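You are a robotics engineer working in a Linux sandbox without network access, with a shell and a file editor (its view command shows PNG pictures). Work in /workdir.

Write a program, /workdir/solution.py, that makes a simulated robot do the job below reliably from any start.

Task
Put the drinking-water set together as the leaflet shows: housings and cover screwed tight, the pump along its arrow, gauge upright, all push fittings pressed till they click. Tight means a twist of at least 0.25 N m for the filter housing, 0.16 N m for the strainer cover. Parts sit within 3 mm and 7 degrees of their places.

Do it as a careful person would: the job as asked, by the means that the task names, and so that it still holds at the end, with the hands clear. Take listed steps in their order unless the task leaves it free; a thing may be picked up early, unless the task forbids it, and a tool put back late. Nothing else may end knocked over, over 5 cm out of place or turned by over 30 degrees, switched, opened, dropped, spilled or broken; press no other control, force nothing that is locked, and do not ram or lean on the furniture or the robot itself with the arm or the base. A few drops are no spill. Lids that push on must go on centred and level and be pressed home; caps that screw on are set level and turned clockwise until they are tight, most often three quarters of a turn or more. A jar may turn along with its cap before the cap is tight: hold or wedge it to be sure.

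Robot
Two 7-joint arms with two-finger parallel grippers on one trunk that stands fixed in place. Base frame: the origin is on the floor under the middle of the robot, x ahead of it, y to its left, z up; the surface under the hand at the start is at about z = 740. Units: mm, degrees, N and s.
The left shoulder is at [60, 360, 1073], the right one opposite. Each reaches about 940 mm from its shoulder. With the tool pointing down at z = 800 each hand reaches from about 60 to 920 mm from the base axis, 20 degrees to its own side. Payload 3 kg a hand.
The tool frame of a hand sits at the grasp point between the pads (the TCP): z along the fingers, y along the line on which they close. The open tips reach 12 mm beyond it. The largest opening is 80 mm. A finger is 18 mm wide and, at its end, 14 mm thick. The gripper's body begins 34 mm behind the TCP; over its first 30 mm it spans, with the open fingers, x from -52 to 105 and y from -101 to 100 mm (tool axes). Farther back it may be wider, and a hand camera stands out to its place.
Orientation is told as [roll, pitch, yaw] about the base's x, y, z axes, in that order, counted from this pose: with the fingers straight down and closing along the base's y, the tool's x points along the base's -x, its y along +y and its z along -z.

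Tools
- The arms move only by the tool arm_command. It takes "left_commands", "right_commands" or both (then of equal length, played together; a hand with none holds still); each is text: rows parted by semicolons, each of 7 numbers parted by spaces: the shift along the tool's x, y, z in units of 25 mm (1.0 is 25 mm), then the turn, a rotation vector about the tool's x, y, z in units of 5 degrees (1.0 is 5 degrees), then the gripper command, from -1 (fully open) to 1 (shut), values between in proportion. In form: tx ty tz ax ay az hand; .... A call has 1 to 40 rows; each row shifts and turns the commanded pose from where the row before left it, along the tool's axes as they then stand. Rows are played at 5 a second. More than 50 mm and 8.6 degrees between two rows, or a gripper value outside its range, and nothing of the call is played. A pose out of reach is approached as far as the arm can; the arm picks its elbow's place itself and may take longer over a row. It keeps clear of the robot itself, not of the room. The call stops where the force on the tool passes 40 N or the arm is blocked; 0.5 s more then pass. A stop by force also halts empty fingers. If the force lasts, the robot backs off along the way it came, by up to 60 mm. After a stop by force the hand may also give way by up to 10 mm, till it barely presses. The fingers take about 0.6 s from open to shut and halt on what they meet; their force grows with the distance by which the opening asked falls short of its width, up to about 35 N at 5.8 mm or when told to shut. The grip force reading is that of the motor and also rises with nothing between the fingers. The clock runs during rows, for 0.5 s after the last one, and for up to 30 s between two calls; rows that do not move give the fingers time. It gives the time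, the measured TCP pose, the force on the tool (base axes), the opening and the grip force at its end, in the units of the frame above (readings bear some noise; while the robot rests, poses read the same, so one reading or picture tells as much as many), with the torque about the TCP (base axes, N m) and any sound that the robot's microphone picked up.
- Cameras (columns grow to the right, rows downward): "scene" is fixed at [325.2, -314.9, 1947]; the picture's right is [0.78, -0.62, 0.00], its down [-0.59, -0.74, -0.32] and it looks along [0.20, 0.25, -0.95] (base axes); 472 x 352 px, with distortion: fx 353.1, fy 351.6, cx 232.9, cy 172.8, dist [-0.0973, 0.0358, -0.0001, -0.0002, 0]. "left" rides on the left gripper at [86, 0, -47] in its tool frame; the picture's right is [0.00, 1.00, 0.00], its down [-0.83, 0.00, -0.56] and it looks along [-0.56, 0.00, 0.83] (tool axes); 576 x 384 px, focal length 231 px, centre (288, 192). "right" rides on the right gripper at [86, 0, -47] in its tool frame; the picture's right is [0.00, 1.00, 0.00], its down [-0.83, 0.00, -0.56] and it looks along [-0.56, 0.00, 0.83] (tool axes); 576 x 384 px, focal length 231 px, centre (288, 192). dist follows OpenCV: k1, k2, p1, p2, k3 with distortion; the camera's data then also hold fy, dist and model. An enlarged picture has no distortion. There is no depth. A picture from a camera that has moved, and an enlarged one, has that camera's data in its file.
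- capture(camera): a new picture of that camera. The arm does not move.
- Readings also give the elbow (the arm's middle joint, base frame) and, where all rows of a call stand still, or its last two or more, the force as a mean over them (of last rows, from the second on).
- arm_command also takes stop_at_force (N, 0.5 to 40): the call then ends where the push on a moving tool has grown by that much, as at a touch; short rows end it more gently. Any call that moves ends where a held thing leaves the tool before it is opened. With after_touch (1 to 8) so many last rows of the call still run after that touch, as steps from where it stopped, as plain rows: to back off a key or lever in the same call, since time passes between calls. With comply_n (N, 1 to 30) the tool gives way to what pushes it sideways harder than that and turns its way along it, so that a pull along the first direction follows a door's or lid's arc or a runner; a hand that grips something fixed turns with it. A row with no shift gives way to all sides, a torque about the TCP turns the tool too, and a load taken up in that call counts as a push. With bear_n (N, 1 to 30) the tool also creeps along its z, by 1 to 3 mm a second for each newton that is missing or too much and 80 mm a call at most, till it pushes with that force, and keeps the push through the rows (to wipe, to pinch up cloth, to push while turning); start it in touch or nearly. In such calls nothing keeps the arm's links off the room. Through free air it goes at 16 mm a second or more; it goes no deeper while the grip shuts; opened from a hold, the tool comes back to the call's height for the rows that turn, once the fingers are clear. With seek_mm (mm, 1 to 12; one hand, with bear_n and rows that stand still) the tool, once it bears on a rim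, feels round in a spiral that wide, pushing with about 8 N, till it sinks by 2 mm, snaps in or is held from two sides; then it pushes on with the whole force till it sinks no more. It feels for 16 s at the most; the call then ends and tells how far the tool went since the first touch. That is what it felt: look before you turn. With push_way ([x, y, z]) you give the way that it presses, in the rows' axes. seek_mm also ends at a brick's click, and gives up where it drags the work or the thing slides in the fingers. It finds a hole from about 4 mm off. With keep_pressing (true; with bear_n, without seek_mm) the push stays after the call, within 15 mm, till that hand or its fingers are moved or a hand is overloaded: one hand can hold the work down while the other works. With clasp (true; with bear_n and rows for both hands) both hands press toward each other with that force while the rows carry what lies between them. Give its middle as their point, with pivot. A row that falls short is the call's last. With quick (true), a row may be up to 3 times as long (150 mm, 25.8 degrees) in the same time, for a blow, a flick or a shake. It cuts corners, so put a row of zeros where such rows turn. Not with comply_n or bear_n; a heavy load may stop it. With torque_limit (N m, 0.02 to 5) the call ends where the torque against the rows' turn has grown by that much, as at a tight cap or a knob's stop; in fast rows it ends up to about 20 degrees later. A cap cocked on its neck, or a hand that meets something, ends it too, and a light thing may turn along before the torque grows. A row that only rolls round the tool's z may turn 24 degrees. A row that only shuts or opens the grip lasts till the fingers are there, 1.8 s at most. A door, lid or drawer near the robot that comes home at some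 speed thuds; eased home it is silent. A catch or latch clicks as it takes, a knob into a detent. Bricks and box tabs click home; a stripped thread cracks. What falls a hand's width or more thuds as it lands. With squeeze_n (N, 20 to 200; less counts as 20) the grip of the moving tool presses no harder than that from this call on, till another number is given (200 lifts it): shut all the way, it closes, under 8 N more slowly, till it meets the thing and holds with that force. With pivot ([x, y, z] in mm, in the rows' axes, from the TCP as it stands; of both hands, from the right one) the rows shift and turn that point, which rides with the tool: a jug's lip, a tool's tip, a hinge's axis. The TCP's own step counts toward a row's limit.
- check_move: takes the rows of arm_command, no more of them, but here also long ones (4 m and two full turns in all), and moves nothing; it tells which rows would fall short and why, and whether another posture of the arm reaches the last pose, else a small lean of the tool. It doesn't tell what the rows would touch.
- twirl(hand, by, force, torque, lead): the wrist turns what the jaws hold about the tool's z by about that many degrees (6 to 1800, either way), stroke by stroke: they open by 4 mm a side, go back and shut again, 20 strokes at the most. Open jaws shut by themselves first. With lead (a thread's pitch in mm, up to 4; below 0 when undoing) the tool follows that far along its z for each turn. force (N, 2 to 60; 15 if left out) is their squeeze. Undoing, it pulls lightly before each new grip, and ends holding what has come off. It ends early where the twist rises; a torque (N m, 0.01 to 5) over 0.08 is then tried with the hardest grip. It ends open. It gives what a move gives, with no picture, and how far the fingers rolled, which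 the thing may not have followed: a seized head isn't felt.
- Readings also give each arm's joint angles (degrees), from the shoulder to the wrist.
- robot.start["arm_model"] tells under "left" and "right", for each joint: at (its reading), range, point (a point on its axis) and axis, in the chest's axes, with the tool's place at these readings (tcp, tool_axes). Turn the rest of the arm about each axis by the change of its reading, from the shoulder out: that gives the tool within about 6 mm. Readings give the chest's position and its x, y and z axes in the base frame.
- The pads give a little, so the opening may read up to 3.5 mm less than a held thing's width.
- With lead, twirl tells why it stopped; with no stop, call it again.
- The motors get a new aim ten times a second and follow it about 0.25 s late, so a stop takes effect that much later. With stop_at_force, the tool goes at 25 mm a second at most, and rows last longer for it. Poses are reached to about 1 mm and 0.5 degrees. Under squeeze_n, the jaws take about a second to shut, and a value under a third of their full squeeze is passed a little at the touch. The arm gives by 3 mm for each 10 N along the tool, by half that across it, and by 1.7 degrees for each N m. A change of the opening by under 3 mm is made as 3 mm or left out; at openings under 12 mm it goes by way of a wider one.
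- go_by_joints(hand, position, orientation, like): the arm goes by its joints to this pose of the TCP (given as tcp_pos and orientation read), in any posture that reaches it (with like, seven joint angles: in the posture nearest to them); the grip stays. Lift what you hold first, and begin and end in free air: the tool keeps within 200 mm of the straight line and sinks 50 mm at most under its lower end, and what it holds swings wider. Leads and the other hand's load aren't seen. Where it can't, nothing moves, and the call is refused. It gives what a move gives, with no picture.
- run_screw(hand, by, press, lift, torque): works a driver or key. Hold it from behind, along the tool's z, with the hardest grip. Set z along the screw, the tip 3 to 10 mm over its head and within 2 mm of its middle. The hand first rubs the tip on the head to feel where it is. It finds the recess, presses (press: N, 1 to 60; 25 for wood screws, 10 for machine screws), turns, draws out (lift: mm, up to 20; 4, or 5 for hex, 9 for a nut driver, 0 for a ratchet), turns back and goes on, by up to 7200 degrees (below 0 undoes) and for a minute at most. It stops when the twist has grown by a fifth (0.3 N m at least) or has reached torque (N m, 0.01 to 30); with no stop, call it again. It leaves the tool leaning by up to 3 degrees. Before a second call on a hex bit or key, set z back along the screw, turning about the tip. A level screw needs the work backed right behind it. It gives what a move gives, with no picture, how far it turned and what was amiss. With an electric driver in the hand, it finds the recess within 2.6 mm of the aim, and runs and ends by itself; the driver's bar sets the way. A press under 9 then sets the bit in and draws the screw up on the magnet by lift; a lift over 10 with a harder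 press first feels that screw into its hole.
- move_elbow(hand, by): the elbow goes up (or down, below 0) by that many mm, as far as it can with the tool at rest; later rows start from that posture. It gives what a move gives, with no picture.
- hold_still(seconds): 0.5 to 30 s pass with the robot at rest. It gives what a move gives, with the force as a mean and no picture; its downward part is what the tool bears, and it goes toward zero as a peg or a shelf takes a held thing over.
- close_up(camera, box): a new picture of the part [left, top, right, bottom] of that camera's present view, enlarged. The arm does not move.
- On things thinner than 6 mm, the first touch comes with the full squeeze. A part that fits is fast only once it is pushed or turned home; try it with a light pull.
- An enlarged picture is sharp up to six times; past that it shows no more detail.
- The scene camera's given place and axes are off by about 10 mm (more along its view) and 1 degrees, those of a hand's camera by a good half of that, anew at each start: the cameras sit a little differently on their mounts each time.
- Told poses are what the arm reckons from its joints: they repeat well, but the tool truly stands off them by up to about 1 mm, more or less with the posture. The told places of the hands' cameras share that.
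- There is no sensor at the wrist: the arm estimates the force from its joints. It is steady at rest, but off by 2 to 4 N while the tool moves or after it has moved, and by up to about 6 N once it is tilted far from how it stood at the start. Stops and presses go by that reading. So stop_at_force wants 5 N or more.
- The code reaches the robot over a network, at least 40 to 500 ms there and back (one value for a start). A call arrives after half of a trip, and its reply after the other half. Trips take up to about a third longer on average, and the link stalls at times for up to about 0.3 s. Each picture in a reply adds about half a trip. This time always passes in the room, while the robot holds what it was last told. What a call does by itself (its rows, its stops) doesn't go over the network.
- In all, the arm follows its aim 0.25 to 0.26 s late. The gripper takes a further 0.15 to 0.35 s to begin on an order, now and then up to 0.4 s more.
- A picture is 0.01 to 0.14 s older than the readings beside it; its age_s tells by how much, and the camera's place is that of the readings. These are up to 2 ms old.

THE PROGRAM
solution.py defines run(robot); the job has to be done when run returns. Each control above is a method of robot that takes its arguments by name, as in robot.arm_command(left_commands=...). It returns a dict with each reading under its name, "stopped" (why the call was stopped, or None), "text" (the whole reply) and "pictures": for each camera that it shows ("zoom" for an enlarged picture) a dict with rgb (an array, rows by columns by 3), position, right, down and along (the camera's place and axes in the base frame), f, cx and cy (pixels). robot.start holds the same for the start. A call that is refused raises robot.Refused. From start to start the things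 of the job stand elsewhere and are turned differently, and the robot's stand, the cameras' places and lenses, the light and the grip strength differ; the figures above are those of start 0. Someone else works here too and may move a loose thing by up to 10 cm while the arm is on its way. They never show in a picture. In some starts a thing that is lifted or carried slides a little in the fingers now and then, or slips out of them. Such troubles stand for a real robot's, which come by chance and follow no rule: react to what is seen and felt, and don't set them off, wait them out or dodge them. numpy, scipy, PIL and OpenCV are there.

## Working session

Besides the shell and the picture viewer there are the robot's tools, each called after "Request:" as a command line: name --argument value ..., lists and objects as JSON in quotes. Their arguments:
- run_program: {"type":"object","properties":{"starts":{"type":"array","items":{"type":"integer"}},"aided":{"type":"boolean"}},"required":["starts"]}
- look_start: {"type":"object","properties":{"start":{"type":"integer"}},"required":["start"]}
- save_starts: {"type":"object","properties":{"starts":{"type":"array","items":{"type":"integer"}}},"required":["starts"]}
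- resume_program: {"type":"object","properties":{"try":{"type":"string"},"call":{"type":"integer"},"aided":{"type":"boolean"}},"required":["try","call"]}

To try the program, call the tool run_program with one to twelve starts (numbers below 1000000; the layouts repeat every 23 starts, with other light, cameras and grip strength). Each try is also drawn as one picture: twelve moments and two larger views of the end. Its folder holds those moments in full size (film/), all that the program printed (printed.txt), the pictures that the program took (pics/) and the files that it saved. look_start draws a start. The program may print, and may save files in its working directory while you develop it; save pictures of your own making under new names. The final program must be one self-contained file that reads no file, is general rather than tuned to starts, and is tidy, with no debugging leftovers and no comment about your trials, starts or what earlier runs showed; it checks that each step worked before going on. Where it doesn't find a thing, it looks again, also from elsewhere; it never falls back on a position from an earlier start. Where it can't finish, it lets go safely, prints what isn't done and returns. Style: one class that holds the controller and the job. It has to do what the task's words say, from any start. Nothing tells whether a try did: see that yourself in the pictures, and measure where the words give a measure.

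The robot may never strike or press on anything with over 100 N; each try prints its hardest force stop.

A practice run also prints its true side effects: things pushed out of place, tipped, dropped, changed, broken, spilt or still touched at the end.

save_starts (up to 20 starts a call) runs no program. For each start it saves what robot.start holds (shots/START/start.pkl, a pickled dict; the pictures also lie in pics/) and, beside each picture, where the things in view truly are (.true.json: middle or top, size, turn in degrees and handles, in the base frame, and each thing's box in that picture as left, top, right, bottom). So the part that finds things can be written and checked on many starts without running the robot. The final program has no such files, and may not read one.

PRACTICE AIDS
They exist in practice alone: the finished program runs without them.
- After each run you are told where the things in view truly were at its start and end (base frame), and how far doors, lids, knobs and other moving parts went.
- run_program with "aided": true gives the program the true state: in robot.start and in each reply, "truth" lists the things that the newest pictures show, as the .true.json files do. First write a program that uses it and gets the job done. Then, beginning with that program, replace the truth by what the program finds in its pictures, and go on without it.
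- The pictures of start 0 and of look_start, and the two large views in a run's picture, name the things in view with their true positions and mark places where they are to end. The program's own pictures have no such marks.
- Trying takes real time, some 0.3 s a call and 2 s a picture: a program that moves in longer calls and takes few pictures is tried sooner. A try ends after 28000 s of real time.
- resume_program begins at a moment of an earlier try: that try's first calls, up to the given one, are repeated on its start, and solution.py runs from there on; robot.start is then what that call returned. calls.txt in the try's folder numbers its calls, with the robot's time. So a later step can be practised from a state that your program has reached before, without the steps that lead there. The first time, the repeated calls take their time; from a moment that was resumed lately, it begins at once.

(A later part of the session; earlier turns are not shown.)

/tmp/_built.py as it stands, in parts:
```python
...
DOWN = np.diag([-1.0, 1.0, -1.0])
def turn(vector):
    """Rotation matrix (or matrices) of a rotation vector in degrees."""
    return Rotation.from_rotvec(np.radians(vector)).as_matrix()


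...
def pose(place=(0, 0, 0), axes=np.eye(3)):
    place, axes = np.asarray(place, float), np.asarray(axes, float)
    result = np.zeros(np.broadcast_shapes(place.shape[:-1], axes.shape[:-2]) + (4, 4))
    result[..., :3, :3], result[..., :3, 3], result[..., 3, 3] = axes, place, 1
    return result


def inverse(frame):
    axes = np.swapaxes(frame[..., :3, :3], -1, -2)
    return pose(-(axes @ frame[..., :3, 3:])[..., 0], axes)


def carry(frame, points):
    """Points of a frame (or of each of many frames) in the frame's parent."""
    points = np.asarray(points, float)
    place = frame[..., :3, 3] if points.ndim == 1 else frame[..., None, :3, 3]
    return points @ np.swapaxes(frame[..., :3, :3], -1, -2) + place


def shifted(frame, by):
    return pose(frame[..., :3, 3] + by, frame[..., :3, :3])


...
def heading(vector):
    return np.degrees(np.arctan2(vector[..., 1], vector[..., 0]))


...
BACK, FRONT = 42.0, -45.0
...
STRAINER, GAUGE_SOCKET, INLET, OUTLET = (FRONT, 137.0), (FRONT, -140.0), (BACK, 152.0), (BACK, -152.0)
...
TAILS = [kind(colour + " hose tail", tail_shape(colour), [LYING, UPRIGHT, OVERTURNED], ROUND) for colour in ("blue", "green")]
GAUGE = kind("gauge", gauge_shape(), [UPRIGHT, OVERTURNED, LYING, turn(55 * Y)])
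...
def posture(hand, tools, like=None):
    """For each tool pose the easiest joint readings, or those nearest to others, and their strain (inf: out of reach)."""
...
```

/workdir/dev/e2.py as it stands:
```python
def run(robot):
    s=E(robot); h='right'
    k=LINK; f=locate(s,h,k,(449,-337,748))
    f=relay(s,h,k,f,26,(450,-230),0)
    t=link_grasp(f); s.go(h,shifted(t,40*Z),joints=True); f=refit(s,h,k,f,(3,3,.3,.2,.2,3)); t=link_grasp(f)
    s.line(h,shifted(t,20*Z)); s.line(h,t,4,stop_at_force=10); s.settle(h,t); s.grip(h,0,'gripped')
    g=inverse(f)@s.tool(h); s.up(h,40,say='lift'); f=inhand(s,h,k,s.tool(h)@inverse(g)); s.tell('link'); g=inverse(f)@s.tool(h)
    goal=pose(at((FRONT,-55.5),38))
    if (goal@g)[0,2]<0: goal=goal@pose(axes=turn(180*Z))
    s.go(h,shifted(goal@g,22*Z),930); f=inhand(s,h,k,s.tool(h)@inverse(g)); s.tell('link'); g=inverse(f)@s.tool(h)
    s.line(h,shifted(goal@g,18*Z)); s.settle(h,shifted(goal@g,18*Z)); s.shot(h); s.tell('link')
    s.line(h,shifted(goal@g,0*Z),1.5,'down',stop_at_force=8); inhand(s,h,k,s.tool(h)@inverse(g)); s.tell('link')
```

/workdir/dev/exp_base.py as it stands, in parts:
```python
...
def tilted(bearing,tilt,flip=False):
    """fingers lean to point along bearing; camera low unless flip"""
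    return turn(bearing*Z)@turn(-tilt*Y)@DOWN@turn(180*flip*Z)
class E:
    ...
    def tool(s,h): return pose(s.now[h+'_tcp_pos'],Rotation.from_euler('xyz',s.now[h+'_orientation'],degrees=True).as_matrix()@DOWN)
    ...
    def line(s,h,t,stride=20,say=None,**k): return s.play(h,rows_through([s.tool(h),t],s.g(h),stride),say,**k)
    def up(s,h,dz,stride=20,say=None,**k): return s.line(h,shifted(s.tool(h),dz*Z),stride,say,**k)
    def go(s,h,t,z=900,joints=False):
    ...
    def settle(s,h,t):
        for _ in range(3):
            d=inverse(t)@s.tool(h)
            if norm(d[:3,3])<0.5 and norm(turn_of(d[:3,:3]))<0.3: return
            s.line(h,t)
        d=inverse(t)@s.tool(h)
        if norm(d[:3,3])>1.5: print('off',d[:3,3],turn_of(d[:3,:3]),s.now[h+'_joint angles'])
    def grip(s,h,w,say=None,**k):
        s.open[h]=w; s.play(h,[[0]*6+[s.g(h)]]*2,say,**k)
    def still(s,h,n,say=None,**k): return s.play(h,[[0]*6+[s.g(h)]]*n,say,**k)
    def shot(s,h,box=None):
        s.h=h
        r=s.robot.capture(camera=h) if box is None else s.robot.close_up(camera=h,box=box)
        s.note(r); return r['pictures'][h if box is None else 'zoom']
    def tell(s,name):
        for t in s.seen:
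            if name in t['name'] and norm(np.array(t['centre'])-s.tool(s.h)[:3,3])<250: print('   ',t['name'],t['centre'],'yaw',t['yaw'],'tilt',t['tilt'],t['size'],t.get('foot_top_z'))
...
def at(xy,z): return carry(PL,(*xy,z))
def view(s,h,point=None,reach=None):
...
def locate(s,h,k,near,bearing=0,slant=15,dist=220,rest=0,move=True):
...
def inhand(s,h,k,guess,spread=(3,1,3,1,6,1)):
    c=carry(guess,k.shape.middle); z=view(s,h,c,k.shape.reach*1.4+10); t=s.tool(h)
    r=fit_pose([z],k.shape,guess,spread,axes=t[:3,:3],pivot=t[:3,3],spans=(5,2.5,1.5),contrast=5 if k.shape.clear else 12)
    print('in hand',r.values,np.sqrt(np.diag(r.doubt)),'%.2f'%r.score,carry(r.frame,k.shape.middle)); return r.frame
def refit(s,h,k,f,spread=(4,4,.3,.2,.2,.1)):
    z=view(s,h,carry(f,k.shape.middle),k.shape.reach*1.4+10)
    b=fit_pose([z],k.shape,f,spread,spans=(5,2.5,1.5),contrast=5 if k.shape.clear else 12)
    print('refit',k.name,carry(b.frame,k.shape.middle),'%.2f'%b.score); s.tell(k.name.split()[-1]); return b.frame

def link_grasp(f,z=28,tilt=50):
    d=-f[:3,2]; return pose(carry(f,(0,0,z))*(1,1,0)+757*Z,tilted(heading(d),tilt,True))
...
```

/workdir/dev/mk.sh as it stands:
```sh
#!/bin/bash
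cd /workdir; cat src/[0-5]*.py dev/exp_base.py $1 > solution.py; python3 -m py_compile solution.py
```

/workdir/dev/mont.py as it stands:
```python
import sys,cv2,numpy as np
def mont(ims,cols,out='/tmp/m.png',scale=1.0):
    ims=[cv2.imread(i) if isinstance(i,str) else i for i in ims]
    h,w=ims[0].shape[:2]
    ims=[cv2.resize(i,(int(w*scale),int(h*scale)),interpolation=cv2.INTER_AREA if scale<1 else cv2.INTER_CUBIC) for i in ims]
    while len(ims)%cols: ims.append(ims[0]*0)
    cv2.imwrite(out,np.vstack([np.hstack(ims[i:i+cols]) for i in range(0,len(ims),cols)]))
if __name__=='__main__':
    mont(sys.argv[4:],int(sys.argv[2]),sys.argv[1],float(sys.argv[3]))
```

Request:
resume_program --try "022_start0" --call 331 --aided true

```text
start 0: the program ran to its end; ended at 810 s after 56 calls; force stops 0; side effects: wf pump is still touched; wf gauge is still touched; picture: runs/023_start0/film.png
truly, at the start (base frame, mm): seal ring middle [522.0, 329.0, 750.0], turned -96.0 degrees; white cartridge middle [604.0, 225.0, 775.0], turned -85.0 degrees; seal ring middle [612.0, 319.0, 750.0], turned -96.0 degrees; black cartridge middle [384.0, 249.0, 775.0], turned -12.0 degrees; seal ring middle [701.0, 309.0, 750.0], turned -96.0 degrees; orange cartridge middle [819.0, 322.0, 775.0], turned -74.0 degrees; strainer mesh middle [583.0, 463.0, 757.0], turned 6.0 degrees; filter housing middle [918.0, -346.0, 768.0], turned 166.0 degrees; filter housing middle [815.0, -208.0, 768.0], turned -89.0 degrees; filter housing middle [466.0, 149.0, 768.0], turned 35.0 degrees; strainer cover middle [528.0, -16.0, 760.0], turned -29.0 degrees; water pump middle [715.0, -421.0, 765.0], turned -146.0 degrees; link pipe middle [449.0, -337.0, 748.0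], turned -78.0 degrees; blue hose tail middle [456.0, -80.0, 749.0], turned 45.0 degrees; link pipe middle [890.0, -476.0, 748.0], turned 110.0 degrees; green hose tail middle [817.0, -488.0, 749.0], turned 60.0 degrees
truly, at the end (base frame, mm): seal ring middle [713.0, 38.0, 766.0], turned -92.0 degrees; white cartridge middle [712.0, 38.0, 819.0], turned -85.0 degrees; seal ring middle [713.0, -50.0, 766.0], turned -91.0 degrees; black cartridge middle [712.0, -50.0, 819.0], turned -13.0 degrees; seal ring middle [713.0, -139.0, 766.0], turned -125.0 degrees; orange cartridge middle [712.0, -138.0, 819.0], turned -110.0 degrees; strainer mesh middle [625.0, 87.0, 795.0], turned -24.0 degrees; filter housing middle [918.0, -346.0, 768.0], turned 166.0 degrees; filter housing middle [815.0, -208.0, 768.0], turned -89.0 degrees; filter housing middle [712.0, 38.0, 821.0], turned -157.0 degrees; strainer cover middle [625.0, 87.0, 792.0], turned -160.0 degrees; water pump middle [625.0, -50.0, 790.0], turned -90.0 degrees; link pipe middle [401.0, -243.0, 748.0], turned 28.0 degrees; blue hose tail middle [456.0, -80.0, 749.0], turned 45.0 degrees; link pipe middle [890.0, -476.0, 748.0], turned 110.0 degrees; green hose tail middle [817.0, -488.0, 749.0], turned 60.0 degrees
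go R 3.9s [ 42.  -2. -40. 148.  -1.  43.   4.] [ 14.  -2. -11. 148.   0.  43.   3.] 1.9 0.4 
located link pipe [ 450.1  -336.71  748.09] z [-0.98 -0.22 -0.  ] x [ 0. -0. -1.] [np.float64(0.66)]
    link pipe [449.0, -337.0, 748.0] yaw -78.0 tilt 90 [71.0, 16.0, 39.0] [740.0, 756.0]
go R 2.2s [ -4.  -9.   8. 159.   3.  30. -11.] [ 14.  -9. -11. 159.  -4.  30.  -6.] 1.3 0.5 
gripped t759 [444.1, -338.0, 754.1] [-0.2, 0.3, 12.6] F [0.0, 0.2, -0.5] T [0.01, 0.02, -0.11] w 69.8 34.4 j7 -18.0  
go R 5.5s [  13.    5.    5.  153.   -1.   22. -161.] [  15.    5.    3.  153.   -0.   22. -162.] 0.7 0.2 
laid t771 [456.4, -229.8, 754.3] [0.2, 0.1, -179.9] F [0.4, 0.3, 1.4] T [0.05, 0.17, -0.2] w 69.8 34.8 j7 -161.9 stopped in row 4 (right hand): the force on the tool changed by as much as was asked; the commanded pose now lies on the row's lin 
go J 4.8s [ 12.  23.   1. 116.  10.  91.   9.] [ 13.  23.  -0. 116.  10.  91.   9.] 0.8 0.2 
refit link pipe [ 451.84 -228.96  748.17] 0.65
    link pipe [451.0, -230.0, 748.0] yaw 90.0 tilt 90 [71.0, 16.0, 39.0] [740.0, 756.0]
gripped t791 [460.7, -228.7, 756.8] [0.4, 49.9, 0.3] F [0.5, -0.9, 1.3] T [0.13, 0.07, -0.08] w 20.2 35.3 j7 6.9  
lift t792 [460.5, -228.8, 797.1] [0.3, 49.9, 0.3] F [0.5, 1.4, -0.8] T [-0.13, 0.07, 0.05] w 20.2 34.7 j7 7.4  
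in hand [-1.34 -0.09 -1.52  0.03 -1.67 -0.04] [0.79 0.41 0.42 0.68 2.25 0.76] 0.04 [ 453.92 -229.18  788.17]
    link pipe [401.0, -243.0, 748.0] yaw 28.0 tilt 90 [71.0, 16.0, 39.0] [740.0, 756.0]
go R 3.8s [ 82.  30. -49. 132.  38.  -4.   4.] [ 55.  20. -36. 127. -69.   3.  92.] 0.9 0.1 
in hand [ 2.08  0.27 -5.15  0.2   0.13 -0.28] [0.5  0.34 0.27 0.62 1.58 0.72] 0.20 [ 620.25 -105.53  844.66]
down t810 [620.2, -106.1, 829.7] [0.6, -38.7, -0.3] F [-1.5, 1.3, 2.4] T [0.03, -0.01, -0.13] w 20.1 34.4 j7 93.5 stopped in row 12 (right hand): the force on the tool changed by as much as was asked; the commanded pose now lies on the row's li 
in hand [ 2.36  0.51 -0.43  0.35 -1.13 -0.45] [0.36 0.3  0.25 0.62 1.28 0.76] 0.18 [ 622.07 -105.74  824.55]
```

```bash
cd /workdir && cut -c1-220 runs/023_start0/printed.txt | head -14;  python3 dev/mont.py /tmp/m.png 3 0.9 $(ls runs/023_start0/pics/*.png | tail -6)
```

```text
go R 3.9s [ 42.  -2. -40. 148.  -1.  43.   4.] [ 14.  -2. -11. 148.   0.  43.   3.] 1.9 0.4 
located link pipe [ 450.1  -336.71  748.09] z [-0.98 -0.22 -0.  ] x [ 0. -0. -1.] [np.float64(0.66)]
    link pipe [449.0, -337.0, 748.0] yaw -78.0 tilt 90 [71.0, 16.0, 39.0] [740.0, 756.0]
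go R 2.2s [ -4.  -9.   8. 159.   3.  30. -11.] [ 14.  -9. -11. 159.  -4.  30.  -6.] 1.3 0.5 
gripped t759 [444.1, -338.0, 754.1] [-0.2, 0.3, 12.6] F [0.0, 0.2, -0.5] T [0.01, 0.02, -0.11] w 69.8 34.4 j7 -18.0  
go R 5.5s [  13.    5.    5.  153.   -1.   22. -161.] [  15.    5.    3.  153.   -0.   22. -162.] 0.7 0.2 
laid t771 [456.4, -229.8, 754.3] [0.2, 0.1, -179.9] F [0.4, 0.3, 1.4] T [0.05, 0.17, -0.2] w 69.8 34.8 j7 -161.9 stopped in row 4 (right hand): the force on the tool changed by as much as was asked; the commanded pose no
go J 4.8s [ 12.  23.   1. 116.  10.  91.   9.] [ 13.  23.  -0. 116.  10.  91.   9.] 0.8 0.2 
refit link pipe [ 451.84 -228.96  748.17] 0.65
    link pipe [451.0, -230.0, 748.0] yaw 90.0 tilt 90 [71.0, 16.0, 39.0] [740.0, 756.0]
gripped t791 [460.7, -228.7, 756.8] [0.4, 49.9, 0.3] F [0.5, -0.9, 1.3] T [0.13, 0.07, -0.08] w 20.2 35.3 j7 6.9  
lift t792 [460.5, -228.8, 797.1] [0.3, 49.9, 0.3] F [0.5, 1.4, -0.8] T [-0.13, 0.07, 0.05] w 20.2 34.7 j7 7.4  
in hand [-1.34 -0.09 -1.52  0.03 -1.67 -0.04] [0.79 0.41 0.42 0.68 2.25 0.76] 0.04 [ 453.92 -229.18  788.17]
    link pipe [401.0, -243.0, 748.0] yaw 28.0 tilt 90 [71.0, 16.0, 39.0] [740.0, 756.0]
```

View /tmp/m.png

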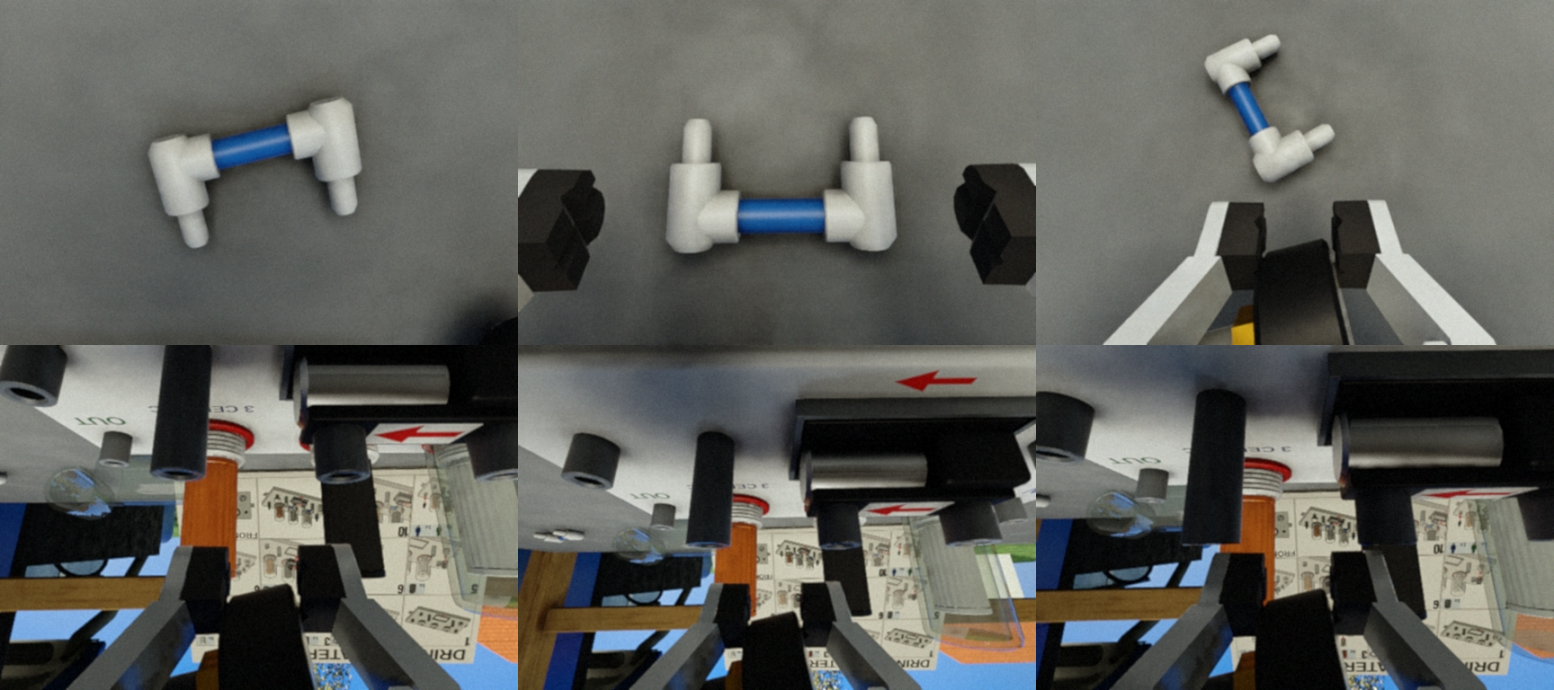

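```bash
cd /workdir && sed -i 's/(450,-230),0)/(450,-420),0)/' dev/e2.py && dev/mk.sh dev/e2.py
```

```text
(no output)
```

Request:
resume_program --try "022_start0" --call 331 --aided true

```text
start 0: the program ran to its end; ended at 811 s after 53 calls; force stops 1, the hardest at 45 N; side effects: wf link0 is still touched; picture: runs/024_start0/film.png
truly, at the start (base frame, mm): seal ring middle [522.0, 329.0, 750.0], turned -96.0 degrees; white cartridge middle [604.0, 225.0, 775.0], turned -85.0 degrees; seal ring middle [612.0, 319.0, 750.0], turned -96.0 degrees; black cartridge middle [384.0, 249.0, 775.0], turned -12.0 degrees; seal ring middle [701.0, 309.0, 750.0], turned -96.0 degrees; orange cartridge middle [819.0, 322.0, 775.0], turned -74.0 degrees; strainer mesh middle [583.0, 463.0, 757.0], turned 6.0 degrees; filter housing middle [918.0, -346.0, 768.0], turned 166.0 degrees; filter housing middle [815.0, -208.0, 768.0], turned -89.0 degrees; filter housing middle [466.0, 149.0, 768.0], turned 35.0 degrees; strainer cover middle [528.0, -16.0, 760.0], turned -29.0 degrees; water pump middle [715.0, -421.0, 765.0], turned -146.0 degrees; link pipe middle [449.0, -337.0, 748.0], turned -78.0 degrees; blue hose tail middle [456.0, -80.0, 749.0], turned 45.0 degrees; link pipe middle [890.0, -476.0, 748.0], turned 110.0 degrees; green hose tail middle [817.0, -488.0, 749.0], turned 60.0 degrees
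truly, at the end (base frame, mm): seal ring middle [713.0, 38.0, 766.0], turned -92.0 degrees; white cartridge middle [712.0, 38.0, 819.0], turned -85.0 degrees; seal ring middle [713.0, -50.0, 766.0], turned -91.0 degrees; black cartridge middle [712.0, -50.0, 819.0], turned -13.0 degrees; seal ring middle [713.0, -139.0, 766.0], turned -125.0 degrees; orange cartridge middle [712.0, -138.0, 819.0], turned -110.0 degrees; strainer mesh middle [625.0, 87.0, 795.0], turned -24.0 degrees; filter housing middle [918.0, -346.0, 768.0], turned 166.0 degrees; filter housing middle [815.0, -208.0, 768.0], turned -89.0 degrees; filter housing middle [712.0, 38.0, 821.0], turned -157.0 degrees; strainer cover middle [625.0, 87.0, 792.0], turned -160.0 degrees; water pump middle [625.0, -50.0, 790.0], turned -90.0 degrees; link pipe middle [625.0, -106.0, 821.0], turned 90.0 degrees; link pipe middle [890.0, -476.0, 748.0], turned 110.0 degrees; green hose tail middle [817.0, -488.0, 749.0], turned 60.0 degrees; fittings block middle [584.0, -388.0, 749.0], turned -89.0 degrees
 39.0] [740.0, 756.0]
go R 7.0s [  -5.   -9.    8.  159.    3.   30. -191.] [  23.  -10.  -21.  159.   -7.   30. -184.] 0.7 0.4 
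gripped t762 [443.5, -337.7, 754.2] [0.0, 0.0, -167.4] F [0.8, 1.1, -1.1] T [0.01, 0.04, -0.09] w 69.8 34.8 j7 -189.7  
go R 7.1s [ 17.   3. -25. 156.   3.  21. -11.] [  1.   3.  -9. 156.   2.  21. -10.] 0.6 0.5 
laid t776 [455.9, -419.8, 753.9] [-0.1, -0.2, -0.2] F [0.0, 2.2, -0.4] T [-0.25, 0.07, -0.09] w 69.8 34.3 j7 -16.2 stopped in row 4 (right hand): the force on the tool changed by as much as was asked; the commanded pose now lies on the row's lin 
go J 2.3s [  1.  21.  -8. 118.  -3.  90.  -6.] [  3.  21.  -9. 118.  -2.  90.  -6.] 0.6 0.3 
refit link pipe [ 451.   -419.12  748.14] 0.64
    link pipe [450.0, -420.0, 748.0] yaw 90.0 tilt 90 [71.0, 16.0, 39.0] [740.0, 756.0]
 t789 [459.9, -419.3, 763.8] [0.0, 49.4, -0.3] F [-0.9, 0.2, 4.8] T [0.18, -0.32, 0.0] w 79.6 0.0 j7 -5.8 stopped in row 6 (right hand): the force on the tool changed by as much as was asked; the commanded pose now lies on the row's lin 
 t791 [461.2, -419.2, 761.4] [0.1, 47.2, -0.2] F [-3.1, 1.9, 7.7] T [0.11, -0.62, 0.23] w 79.6 0.1 j7 -5.9 stopped in row 1 (right hand): the force on the tool passed its limit at 45 N (the readings are from after the stop); the commande 
off [ 3.53 -0.14 -4.66] [-0.04 -1.1   0.03] [0.0, 37.9, -6.4, 116.1, -1.0, 74.9, -5.8]
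gripped t794 [459.9, -419.8, 761.2] [0.2, 49.5, -0.1] F [-6.4, 0.9, 21.7] T [0.23, -1.58, 0.25] w 69.1 35.4 j7 -6.0  
lift t795 [459.7, -419.4, 797.0] [-0.3, 51.0, -0.4] F [0.9, 0.3, -0.5] T [0.17, -0.06, 0.07] w 69.3 35.5 j7 -5.6  
in hand [ 0.72 -0.05 -0.06 -0.26 -0.29 -0.33] [0.25 0.17 0.14 0.3  0.63 0.42] 0.55 [ 450.12 -418.75  784.73]
    link pipe [450.0, -419.0, 785.0] yaw 90.0 tilt 92 [71.0, 16.0, 39.0] [776.0, 793.0]
go R 3.9s [ 82.  30. -50. 134.  33.  -7.   9.] [ 53.  19. -34. 126. -81.   5. 104.] 1.3 0.3 
in hand [ 0.26 -0.26  0.06  0.23  0.07  0.19] [0.23 0.16 0.13 0.29 0.61 0.4 ] 0.62 [ 624.6  -106.06  842.15]
    link pipe [625.0, -107.0, 842.0] yaw 90.0 tilt 1 [71.0, 16.0, 39.0] [822.0, 861.0]
    link pipe [625.0, -106.0, 837.0] yaw 90.0 tilt 1 [71.0, 16.0, 39.0] [818.0, 857.0]
down t811 [612.6, -106.0, 831.2] [-0.2, -40.6, 0.5] F [-3.1, 0.8, 1.8] T [0.01, -0.05, -0.12] w 69.3 34.9 j7 118.8  
in hand [-0.42  0.42  0.22 -0.13 -0.15 -0.01] [0.25 0.17 0.17 0.31 0.7  0.45] 0.47 [ 625.44 -105.16  821.87]
    link pipe [625.0, -106.0, 821.0] yaw 90.0 tilt 1 [71.0, 16.0, 39.0] [801.0, 841.0]
```

```bash
cd /workdir && python3 dev/mont.py /tmp/m.png 3 0.9 $(ls runs/024_start0/pics/*.png | tail -6)
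```

```text
(no output)
```

View /tmp/m.png

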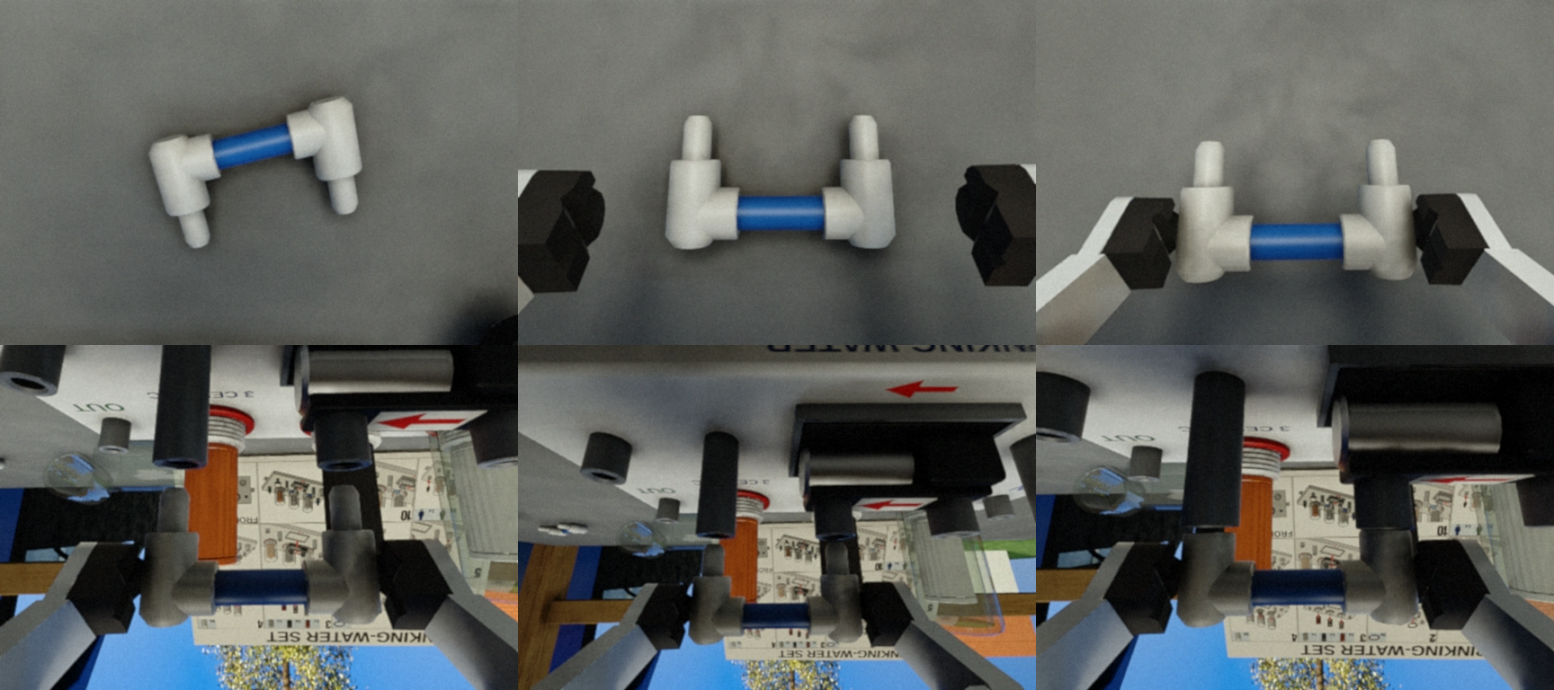

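```bash
cd /workdir && tail -2 runs/024_start0/calls.txt
cat > dev/e2.py <<'EOF'
def run(robot):
    s=E(robot); h='right'; s.open[h]=0
    s.grip(h,80,'open'); s.up(h,50); s.shot(h); s.tell('link')
    s.grip(h,0)
    for y in (-83,-28):
        t=pose(at((FRONT,y),38+39+12.5),DOWN)
        s.go(h,shifted(t,8*Z),880)
        s.line(h,shifted(t,-5*Z),2,'touch',stop_at_force=5); s.shot(h); s.tell('link')
        for n in (8,14,20,26,30):
            s.still(h,8,'bear %d'%n,bear_n=n); s.shot(h); s.tell('link')
        print(s.now['text'][-400:])
        s.up(h,15)
    t=pose(at((FRONT,-55),70),tilted(0,40)); s.grip(h,80); s.go(h,t@pose((0,0,-50)),900); view(s,h,at((FRONT,-55),52),45)
EOF
dev/mk.sh dev/e2.py
```

```text
383 810.9 s arm_command
384 811.0 s close_up
```

Request:
resume_program --try "024_start0" --call 384 --aided true

```text
start 0: the program ran to its end; ended at 865 s after 44 calls; force stops 1, the hardest at 45 N; side effects: none; picture: runs/025_start0/film.png
truly, at the start (base frame, mm): seal ring middle [522.0, 329.0, 750.0], turned -96.0 degrees; white cartridge middle [604.0, 225.0, 775.0], turned -85.0 degrees; seal ring middle [612.0, 319.0, 750.0], turned -96.0 degrees; black cartridge middle [384.0, 249.0, 775.0], turned -12.0 degrees; seal ring middle [701.0, 309.0, 750.0], turned -96.0 degrees; orange cartridge middle [819.0, 322.0, 775.0], turned -74.0 degrees; strainer mesh middle [583.0, 463.0, 757.0], turned 6.0 degrees; filter housing middle [918.0, -346.0, 768.0], turned 166.0 degrees; filter housing middle [815.0, -208.0, 768.0], turned -89.0 degrees; filter housing middle [466.0, 149.0, 768.0], turned 35.0 degrees; strainer cover middle [528.0, -16.0, 760.0], turned -29.0 degrees; water pump middle [715.0, -421.0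, 765.0], turned -146.0 degrees; link pipe middle [449.0, -337.0, 748.0], turned -78.0 degrees; blue hose tail middle [456.0, -80.0, 749.0], turned 45.0 degrees; link pipe middle [890.0, -476.0, 748.0], turned 110.0 degrees; green hose tail middle [817.0, -488.0, 749.0], turned 60.0 degrees
truly, at the end (base frame, mm): seal ring middle [713.0, 38.0, 766.0], turned -92.0 degrees; white cartridge middle [712.0, 38.0, 819.0], turned -85.0 degrees; seal ring middle [713.0, -50.0, 766.0], turned -91.0 degrees; black cartridge middle [712.0, -50.0, 819.0], turned -13.0 degrees; seal ring middle [713.0, -139.0, 766.0], turned -125.0 degrees; orange cartridge middle [712.0, -138.0, 819.0], turned -110.0 degrees; strainer mesh middle [625.0, 87.0, 795.0], turned -24.0 degrees; filter housing middle [918.0, -346.0, 768.0], turned 166.0 degrees; filter housing middle [815.0, -208.0, 768.0], turned -89.0 degrees; filter housing middle [712.0, 38.0, 821.0], turned -157.0 degrees; strainer cover middle [625.0, 87.0, 792.0], turned -160.0 degrees; water pump middle [625.0, -50.0, 790.0], turned -90.0 degrees; link pipe middle [625.0, -106.0, 820.0], turned 90.0 degrees; link pipe middle [890.0, -476.0, 748.0], turned 110.0 degrees; green hose tail middle [817.0, -488.0, 749.0], turned 60.0 degrees; fittings block middle [584.0, -388.0, 749.0], turned -89.0 degrees
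4] F [-5.7, -3.6, 29.6] T [-0.07, 0.15, -0.12] w 0.0 22.8 j7 50.0  
    link pipe [625.0, -106.0, 820.0] yaw 90.0 tilt 1 [71.0, 16.0, 39.0] [800.0, 840.0]
8]
right_ft_torque: [-0.07, 0.15, -0.12]
right_grip_width: 0.0
right_finger_force: 22.8
right_joint angles: [-26.4, 43.3, 51.6, 111.3, -45.8, 48.5, 50.0]
right_elbow: [316.1, -415.0, 1267.9]
right joints allow a turn about the tool's z of: [130.0, -270.0]
chest position: [-0.9, -0.1, 1073.1]
chest axes: [[1.0, 0.0, 0.0007], [0.0, 1.0, 0.0], [-0.0007, 0.0, 1.0]]
stops so far: 1, the hardest at 45 N
go R 2.2s [ 21.  28.   6. 109.  -4.  43.  29.] [-21.  43.  53. 106. -43.  53.  53.] 0.4 0.3 
touch t844 [625.0, -78.3, 852.1] [-0.1, 0.1, -0.2] F [-0.6, 1.1, 2.0] T [-0.1, -0.02, 0.04] w 0.0 22.8 j7 53.9 stopped in row 7 (right hand): the force on the tool changed by as much as was asked; the commanded pose now lies on the row's lin 
    link pipe [625.0, -106.0, 820.0] yaw 90.0 tilt 1 [71.0, 16.0, 39.0] [800.0, 840.0]
bear 8 t846 [625.1, -78.4, 851.9] [0.0, 0.0, -0.2] F [-2.8, -0.2, 8.8] T [-0.13, 0.0, 0.03] w 0.0 23.1 j7 53.9  
    link pipe [625.0, -106.0, 820.0] yaw 90.0 tilt 0 [71.0, 16.0, 39.0] [800.0, 839.0]
bear 14 t848 [625.2, -78.3, 851.7] [0.0, 0.0, -0.3] F [-4.7, -2.0, 15.1] T [-0.1, 0.02, -0.02] w 0.0 22.1 j7 53.9  
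    link pipe [625.0, -106.0, 820.0] yaw 90.0 tilt 0 [71.0, 16.0, 39.0] [800.0, 839.0]
bear 20 t851 [625.3, -78.1, 851.7] [-0.1, 0.0, -0.3] F [-6.1, -3.2, 19.8] T [-0.13, 0.07, -0.04] w 0.0 22.6 j7 54.0  
    link pipe [625.0, -106.0, 820.0] yaw 90.0 tilt 0 [71.0, 16.0, 39.0] [800.0, 839.0]
bear 26 t854 [625.3, -77.9, 851.6] [-0.1, -0.1, -0.3] F [-8.2, -4.5, 26.4] T [-0.16, 0.09, -0.02] w 0.0 22.2 j7 54.0  
    link pipe [625.0, -106.0, 820.0] yaw 90.0 tilt 0 [71.0, 16.0, 39.0] [800.0, 839.0]
bear 30 t856 [625.4, -77.9, 851.6] [-0.1, -0.1, -0.3] F [-9.7, -6.0, 30.9] T [-0.15, 0.13, -0.03] w 0.0 22.7 j7 54.0  
    link pipe [625.0, -106.0, 820.0] yaw 90.0 tilt 0 [71.0, 16.0, 39.0] [800.0, 839.0]
t_ft_torque: [-0.15, 0.13, -0.03]
right_grip_width: 0.0
right_finger_force: 22.7
right_joint angles: [-18.3, 45.4, 49.7, 106.0, -44.9, 50.6, 54.0]
right_elbow: [329.1, -382.0, 1257.1]
right joints allow a turn about the tool's z of: [120.0, -270.0]
chest position: [-0.8, -0.1, 1072.9]
chest axes: [[1.0, 0.0, 0.0008], [0.0, 1.0, 0.0001], [-0.0008, -0.0001, 1.0]]
stops so far: 1, the hardest at 45 N
go R 3.3s [ 78.  31. -41. 136.  40. -12.   4.] [ -11.   21.   35.  128. -103.   24.  114.] 1.0 0.3
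```

```bash
cd /workdir && grep -v "^right_\|^left_\|^chest" runs/025_start0/printed.txt | cut -c1-220 | head -20; ls runs/025_start0/pics/*.png | tail -1
```

```text
open t813 [612.7, -106.0, 831.3] [-0.2, -40.6, 0.4] F [-3.0, 0.5, 1.1] T [0.01, -0.03, -0.12] w 80.0 0.0 j7 118.8  
    link pipe [625.0, -106.0, 821.0] yaw 90.0 tilt 0 [71.0, 16.0, 39.0] [801.0, 840.0]
go R 2.4s [ 17.  25.   5. 114.  -3.  41.  24.] [-29.  41.  55. 112. -44.  51.  50.] 0.9 0.2 
touch t823 [624.8, -132.3, 852.9] [0.0, 0.1, 0.3] F [-0.8, 1.2, 1.4] T [0.03, -0.06, -0.13] w 0.0 22.4 j7 50.2 stopped in row 7 (right hand): the force on the tool changed by as much as was asked; the commanded pose now 
    link pipe [625.0, -106.0, 821.0] yaw 90.0 tilt 0 [71.0, 16.0, 39.0] [801.0, 840.0]
bear 8 t825 [624.9, -132.4, 852.6] [0.1, 0.0, 0.3] F [-3.0, -0.2, 8.1] T [0.03, -0.02, -0.12] w 0.0 22.5 j7 50.1  
    link pipe [625.0, -105.0, 821.0] yaw 90.0 tilt 0 [71.0, 16.0, 39.0] [801.0, 841.0]
bear 14 t828 [626.0, -133.2, 851.4] [0.1, -0.1, 0.3] F [-3.1, -2.2, 14.4] T [-0.06, 0.03, -0.14] w 0.0 22.2 j7 50.1  {'heard': 'snap'}
    link pipe [625.0, -106.0, 820.0] yaw 90.0 tilt 1 [71.0, 16.0, 39.0] [800.0, 840.0]
bear 20 t830 [626.0, -133.1, 851.3] [0.1, -0.2, 0.3] F [-2.6, -1.4, 18.5] T [-0.07, 0.07, -0.15] w 0.0 22.3 j7 50.1  
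    link pipe [625.0, -106.0, 820.0] yaw 90.0 tilt 1 [71.0, 16.0, 39.0] [800.0, 840.0]
bear 26 t833 [626.1, -133.1, 851.3] [0.1, -0.2, 0.3] F [-5.1, -3.1, 27.2] T [-0.09, 0.11, -0.13] w 0.0 22.9 j7 50.1  
    link pipe [625.0, -106.0, 820.0] yaw 90.0 tilt 1 [71.0, 16.0, 39.0] [800.0, 840.0]
bear 30 t835 [626.1, -133.1, 851.3] [0.1, -0.2, 0.4] F [-5.7, -3.6, 29.6] T [-0.07, 0.15, -0.12] w 0.0 22.8 j7 50.0  
    link pipe [625.0, -106.0, 820.0] yaw 90.0 tilt 1 [71.0, 16.0, 39.0] [800.0, 840.0]
8]
right joints allow a turn about the tool's z of: [130.0, -270.0]
stops so far: 1, the hardest at 45 N
go R 2.2s [ 21.  28.   6. 109.  -4.  43.  29.] [-21.  43.  53. 106. -43.  53.  53.] 0.4 0.3 
touch t844 [625.0, -78.3, 852.1] [-0.1, 0.1, -0.2] F [-0.6, 1.1, 2.0] T [-0.1, -0.02, 0.04] w 0.0 22.8 j7 53.9 stopped in row 7 (right hand): the force on the tool changed by as much as was asked; the commanded pose now 
runs/025_start0/pics/490_zoom.png
```

View /workdir/runs/025_start0/pics/490_zoom.png

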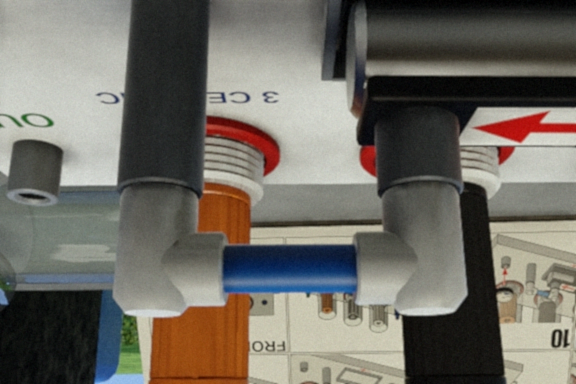

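```bash
cd /workdir && tail -1 runs/025_start0/calls.txt
cat > dev/e2.py <<'EOF'
def press(s,h,t,name):
    s.grip(h,0); s.go(h,shifted(t,8*Z),900,joints=True)
    s.line(h,shifted(t,-5*Z),2,'touch',stop_at_force=5)
    for n in (10,20,30):
        s.still(h,8,'bear %d'%n,bear_n=n,push_way=(s.tool(h)[:3,:3].T@-Z).tolist())
    s.up(h,25); s.shot(h); s.tell(name)
def run(robot):
    s=E(robot); h='right'
    k=TAILS[1]; f=locate(s,h,k,(817,-488,749)); s.grip(h,40)
    t=link_grasp(f,25,45); s.go(h,shifted(t,40*Z),joints=True); f=refit(s,h,k,f,(3,3,.3,.2,.2,3)); t=link_grasp(f,25,45)
    s.line(h,shifted(t,20*Z)); s.line(h,t,4,stop_at_force=10); s.settle(h,t); s.grip(h,0,'gripped')
    g=inverse(f)@s.tool(h); s.up(h,40,say='lift'); f=inhand(s,h,k,s.tool(h)@inverse(g)); s.tell('green'); g=inverse(f)@s.tool(h)
    goal=pose(at(OUTLET,6)); goal=goal@pose(axes=turn((80-heading(g[:3,2]))*Z))
    s.go(h,shifted(goal@g,22*Z),930,joints=True); f=inhand(s,h,k,s.tool(h)@inverse(g)); s.tell('green'); g=inverse(f)@s.tool(h)
    s.line(h,shifted(goal@g,18*Z)); s.settle(h,shifted(goal@g,18*Z)); s.shot(h); s.tell('green')
    s.line(h,shifted(goal@g,0*Z),1.5,'down',stop_at_force=8); inhand(s,h,k,s.tool(h)@inverse(g)); s.tell('green')
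    s.grip(h,34); s.up(h,50); s.shot(h); s.tell('green')
    press(s,h,pose(at(OUTLET,6+47+12.5),tilted(-90,0)),'green')
    k=GAUGE; f=locate(s,h,k,(516,-239,760)); f=refit(s,h,k,f,(1,1,.3,.5,.5,8)); s.grip(h,60)
    t=pose(carry(f,(0,0,33)),tilted(heading(f[:3,0])-180*(abs(heading(f[:3,0]))>100),0))
    s.go(h,shifted(t,40*Z),joints=True); s.line(h,t,4,stop_at_force=10); s.settle(h,t); s.grip(h,0,'gripped')
    g=inverse(f)@s.tool(h); goal=pose(at(GAUGE_SOCKET,6))
    s.go(h,shifted(goal@g,22*Z),930,joints=True); f=inhand(s,h,k,s.tool(h)@inverse(g),(2,1,2,1,3,3)); s.tell('gauge'); g=inverse(f)@s.tool(h)
    s.line(h,shifted(goal@g,18*Z)); s.settle(h,shifted(goal@g,18*Z)); s.shot(h); s.tell('gauge')
    s.line(h,shifted(goal@g,0*Z),1.5,'down',stop_at_force=8); s.grip(h,54); s.up(h,50); s.shot(h); s.tell('gauge')
    press(s,h,pose(at(GAUGE_SOCKET,6+39+12.5),DOWN),'gauge')
EOF
dev/mk.sh dev/e2.py
```

```text
428 865.1 s close_up
```

Request:
resume_program --try "025_start0" --call 428 --aided true

```text
start 0: the program crashed; ended at 865 s after 0 calls; force stops 0; side effects: none; picture: runs/026_start0/film.png
truly, at the start (base frame, mm): seal ring middle [522.0, 329.0, 750.0], turned -96.0 degrees; white cartridge middle [604.0, 225.0, 775.0], turned -85.0 degrees; seal ring middle [612.0, 319.0, 750.0], turned -96.0 degrees; black cartridge middle [384.0, 249.0, 775.0], turned -12.0 degrees; seal ring middle [701.0, 309.0, 750.0], turned -96.0 degrees; orange cartridge middle [819.0, 322.0, 775.0], turned -74.0 degrees; strainer mesh middle [583.0, 463.0, 757.0], turned 6.0 degrees; filter housing middle [918.0, -346.0, 768.0], turned 166.0 degrees; filter housing middle [815.0, -208.0, 768.0], turned -89.0 degrees; filter housing middle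 [466.0, 149.0, 768.0], turned 35.0 degrees; strainer cover middle [528.0, -16.0, 760.0], turned -29.0 degrees; water pump middle [715.0, -421.0, 765.0], turned -146.0 degrees; link pipe middle [449.0, -337.0, 748.0], turned -78.0 degrees; blue hose tail middle [456.0, -80.0, 749.0], turned 45.0 degrees; link pipe middle [890.0, -476.0, 748.0], turned 110.0 degrees; green hose tail middle [817.0, -488.0, 749.0], turned 60.0 degrees
truly, at the end (base frame, mm): seal ring middle [713.0, 38.0, 766.0], turned -92.0 degrees; white cartridge middle [712.0, 38.0, 819.0], turned -85.0 degrees; seal ring middle [713.0, -50.0, 766.0], turned -91.0 degrees; black cartridge middle [712.0, -50.0, 819.0], turned -13.0 degrees; seal ring middle [713.0, -139.0, 766.0], turned -125.0 degrees; orange cartridge middle [712.0, -138.0, 819.0], turned -110.0 degrees; strainer mesh middle [625.0, 87.0, 795.0], turned -24.0 degrees; filter housing middle [918.0, -346.0, 768.0], turned 166.0 degrees; filter housing middle [815.0, -208.0, 768.0], turned -89.0 degrees; filter housing middle [712.0, 38.0, 821.0], turned -157.0 degrees; strainer cover middle [625.0, 87.0, 792.0], turned -160.0 degrees; water pump middle [625.0, -50.0, 790.0], turned -90.0 degrees; link pipe middle [625.0, -106.0, 820.0], turned 90.0 degrees; link pipe middle [890.0, -476.0, 748.0], turned 110.0 degrees; green hose tail middle [817.0, -488.0, 749.0], turned 60.0 degrees; fittings block middle [584.0, -388.0, 749.0], turned -89.0 degrees
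Traceback (most recent call last):
  File "solution.py", line 872, in run
    k=TAILS[1]; f=locate(s,h,k,(817,-488,749)); s.grip(h,40)
                  ~~~~~~^^^^^^^^^^^^^^^^^^^^^^
  File "solution.py", line 837, in locate
    if move: s.go(h,looking(near,bearing,slant,dist))
             ~~~~^^^^^^^^^^^^^^^^^^^^^^^^^^^^^^^^^^^^
  File "solution.py", line 795, in go
    if not np.isfinite(p.strain[0]): raise Exception('UNREACHABLE %s'%t[:3,3])
                                     ^^^^^^^^^^^^^^^^^^^^^^^^^^^^^^^^^^^^^^^^^
Exception: UNREACHABLE [ 837.44 -488.    901.36]
```

```bash
cd /workdir && cut -c1-170 runs/026_start0/printed.txt | head -28; python3 dev/mont.py /tmp/m.png 4 0.7 $(ls runs/026_start0/pics/*zoom.png | tail -12)
```

```text
Traceback (most recent call last):
  File "solution.py", line 872, in run
    k=TAILS[1]; f=locate(s,h,k,(817,-488,749)); s.grip(h,40)
                  ~~~~~~^^^^^^^^^^^^^^^^^^^^^^
  File "solution.py", line 837, in locate
    if move: s.go(h,looking(near,bearing,slant,dist))
             ~~~~^^^^^^^^^^^^^^^^^^^^^^^^^^^^^^^^^^^^
  File "solution.py", line 795, in go
    if not np.isfinite(p.strain[0]): raise Exception('UNREACHABLE %s'%t[:3,3])
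                                     ^^^^^^^^^^^^^^^^^^^^^^^^^^^^^^^^^^^^^^^^^
Exception: UNREACHABLE [ 837.44 -488.    901.36]
```

View /tmp/m.png

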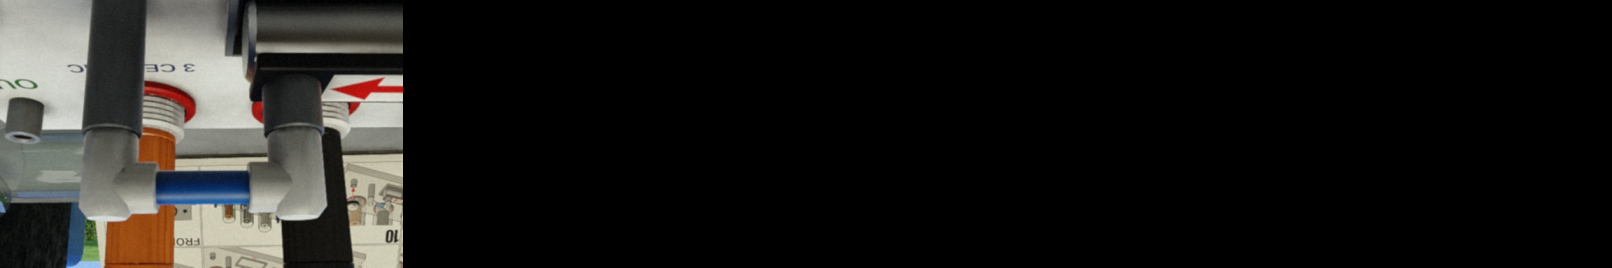

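```bash
cd /workdir && sed -i 's/(817,-488,749))/(817,-488,749),slant=35)/' dev/e2.py && dev/mk.sh dev/e2.py
```

```text
(no output)
```

Request:
resume_program --try "025_start0" --call 428 --aided true

```text
start 0: the program crashed; ended at 873 s after 6 calls; force stops 0; side effects: none; picture: runs/027_start0/film.png
truly, at the start (base frame, mm): seal ring middle [522.0, 329.0, 750.0], turned -96.0 degrees; white cartridge middle [604.0, 225.0, 775.0], turned -85.0 degrees; seal ring middle [612.0, 319.0, 750.0], turned -96.0 degrees; black cartridge middle [384.0, 249.0, 775.0], turned -12.0 degrees; seal ring middle [701.0, 309.0, 750.0], turned -96.0 degrees; orange cartridge middle [819.0, 322.0, 775.0], turned -74.0 degrees; strainer mesh middle [583.0, 463.0, 757.0], turned 6.0 degrees; filter housing middle [918.0, -346.0, 768.0], turned 166.0 degrees; filter housing middle [815.0, -208.0, 768.0], turned -89.0 degrees; filter housing middle [466.0, 149.0, 768.0], turned 35.0 degrees; strainer cover middle [528.0, -16.0, 760.0], turned -29.0 degrees; water pump middle [715.0, -421.0, 765.0], turned -146.0 degrees; link pipe middle [449.0, -337.0, 748.0], turned -78.0 degrees; blue hose tail middle [456.0, -80.0, 749.0], turned 45.0 degrees; link pipe middle [890.0, -476.0, 748.0], turned 110.0 degrees; green hose tail middle [817.0, -488.0, 749.0], turned 60.0 degrees
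truly, at the end (base frame, mm): seal ring middle [713.0, 38.0, 766.0], turned -92.0 degrees; white cartridge middle [712.0, 38.0, 819.0], turned -85.0 degrees; seal ring middle [713.0, -50.0, 766.0], turned -91.0 degrees; black cartridge middle [712.0, -50.0, 819.0], turned -13.0 degrees; seal ring middle [713.0, -139.0, 766.0], turned -125.0 degrees; orange cartridge middle [712.0, -138.0, 819.0], turned -110.0 degrees; strainer mesh middle [625.0, 87.0, 795.0], turned -24.0 degrees; filter housing middle [918.0, -346.0, 768.0], turned 166.0 degrees; filter housing middle [815.0, -208.0, 768.0], turned -89.0 degrees; filter housing middle [712.0, 38.0, 821.0], turned -157.0 degrees; strainer cover middle [625.0, 87.0, 792.0], turned -160.0 degrees; water pump middle [625.0, -50.0, 790.0], turned -90.0 degrees; link pipe middle [625.0, -106.0, 820.0], turned 90.0 degrees; blue hose tail middle [456.0, -80.0, 749.0], turned 45.0 degrees; link pipe middle [890.0, -476.0, 748.0], turned 110.0 degrees; green hose tail middle [817.0, -488.0, 749.0], turned 60.0 degrees
go R 3.8s [ -5.  39.  -7.  91.   9.  40. -16.] [-44.  48.  42.  89. -39.  47.  10.] 0.5 0.1 
located green hose tail [ 817.65 -487.14  749.14] z [ 0.87 -0.5   0.  ] x [ 0. -0. -1.] [np.float64(0.48)]
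    green hose tail [817.0, -488.0, 749.0] yaw 60.0 tilt 90 [18.0, 18.0, 47.0] [740.0, 758.0]
Traceback (most recent call last):
  File "solution.py", line 873, in run
    t=link_grasp(f,25,45); s.go(h,shifted(t,40*Z),joints=True); f=refit(s,h,k,f,(3,3,.3,.2,.2,3)); t=link_grasp(f,25,45)
                           ~~~~^^^^^^^^^^^^^^^^^^^^^^^^^^^^^^^
  File "solution.py", line 795, in go
    if not np.isfinite(p.strain[0]): raise Exception('UNREACHABLE %s'%t[:3,3])
                                     ^^^^^^^^^^^^^^^^^^^^^^^^^^^^^^^^^^^^^^^^^
Exception: UNREACHABLE [ 818.95 -487.89  797.  ]
```

```bash
cd /workdir && cut -c1-170 runs/027_start0/printed.txt | head -28; python3 dev/mont.py /tmp/m.png 4 0.7 $(ls runs/027_start0/pics/*zoom.png | tail -8)
```

```text
go R 3.8s [ -5.  39.  -7.  91.   9.  40. -16.] [-44.  48.  42.  89. -39.  47.  10.] 0.5 0.1 
located green hose tail [ 817.65 -487.14  749.14] z [ 0.87 -0.5   0.  ] x [ 0. -0. -1.] [np.float64(0.48)]
    green hose tail [817.0, -488.0, 749.0] yaw 60.0 tilt 90 [18.0, 18.0, 47.0] [740.0, 758.0]
Traceback (most recent call last):
  File "solution.py", line 873, in run
    t=link_grasp(f,25,45); s.go(h,shifted(t,40*Z),joints=True); f=refit(s,h,k,f,(3,3,.3,.2,.2,3)); t=link_grasp(f,25,45)
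                           ~~~~^^^^^^^^^^^^^^^^^^^^^^^^^^^^^^^
  File "solution.py", line 795, in go
    if not np.isfinite(p.strain[0]): raise Exception('UNREACHABLE %s'%t[:3,3])
                                     ^^^^^^^^^^^^^^^^^^^^^^^^^^^^^^^^^^^^^^^^^
Exception: UNREACHABLE [ 818.95 -487.89  797.  ]
```

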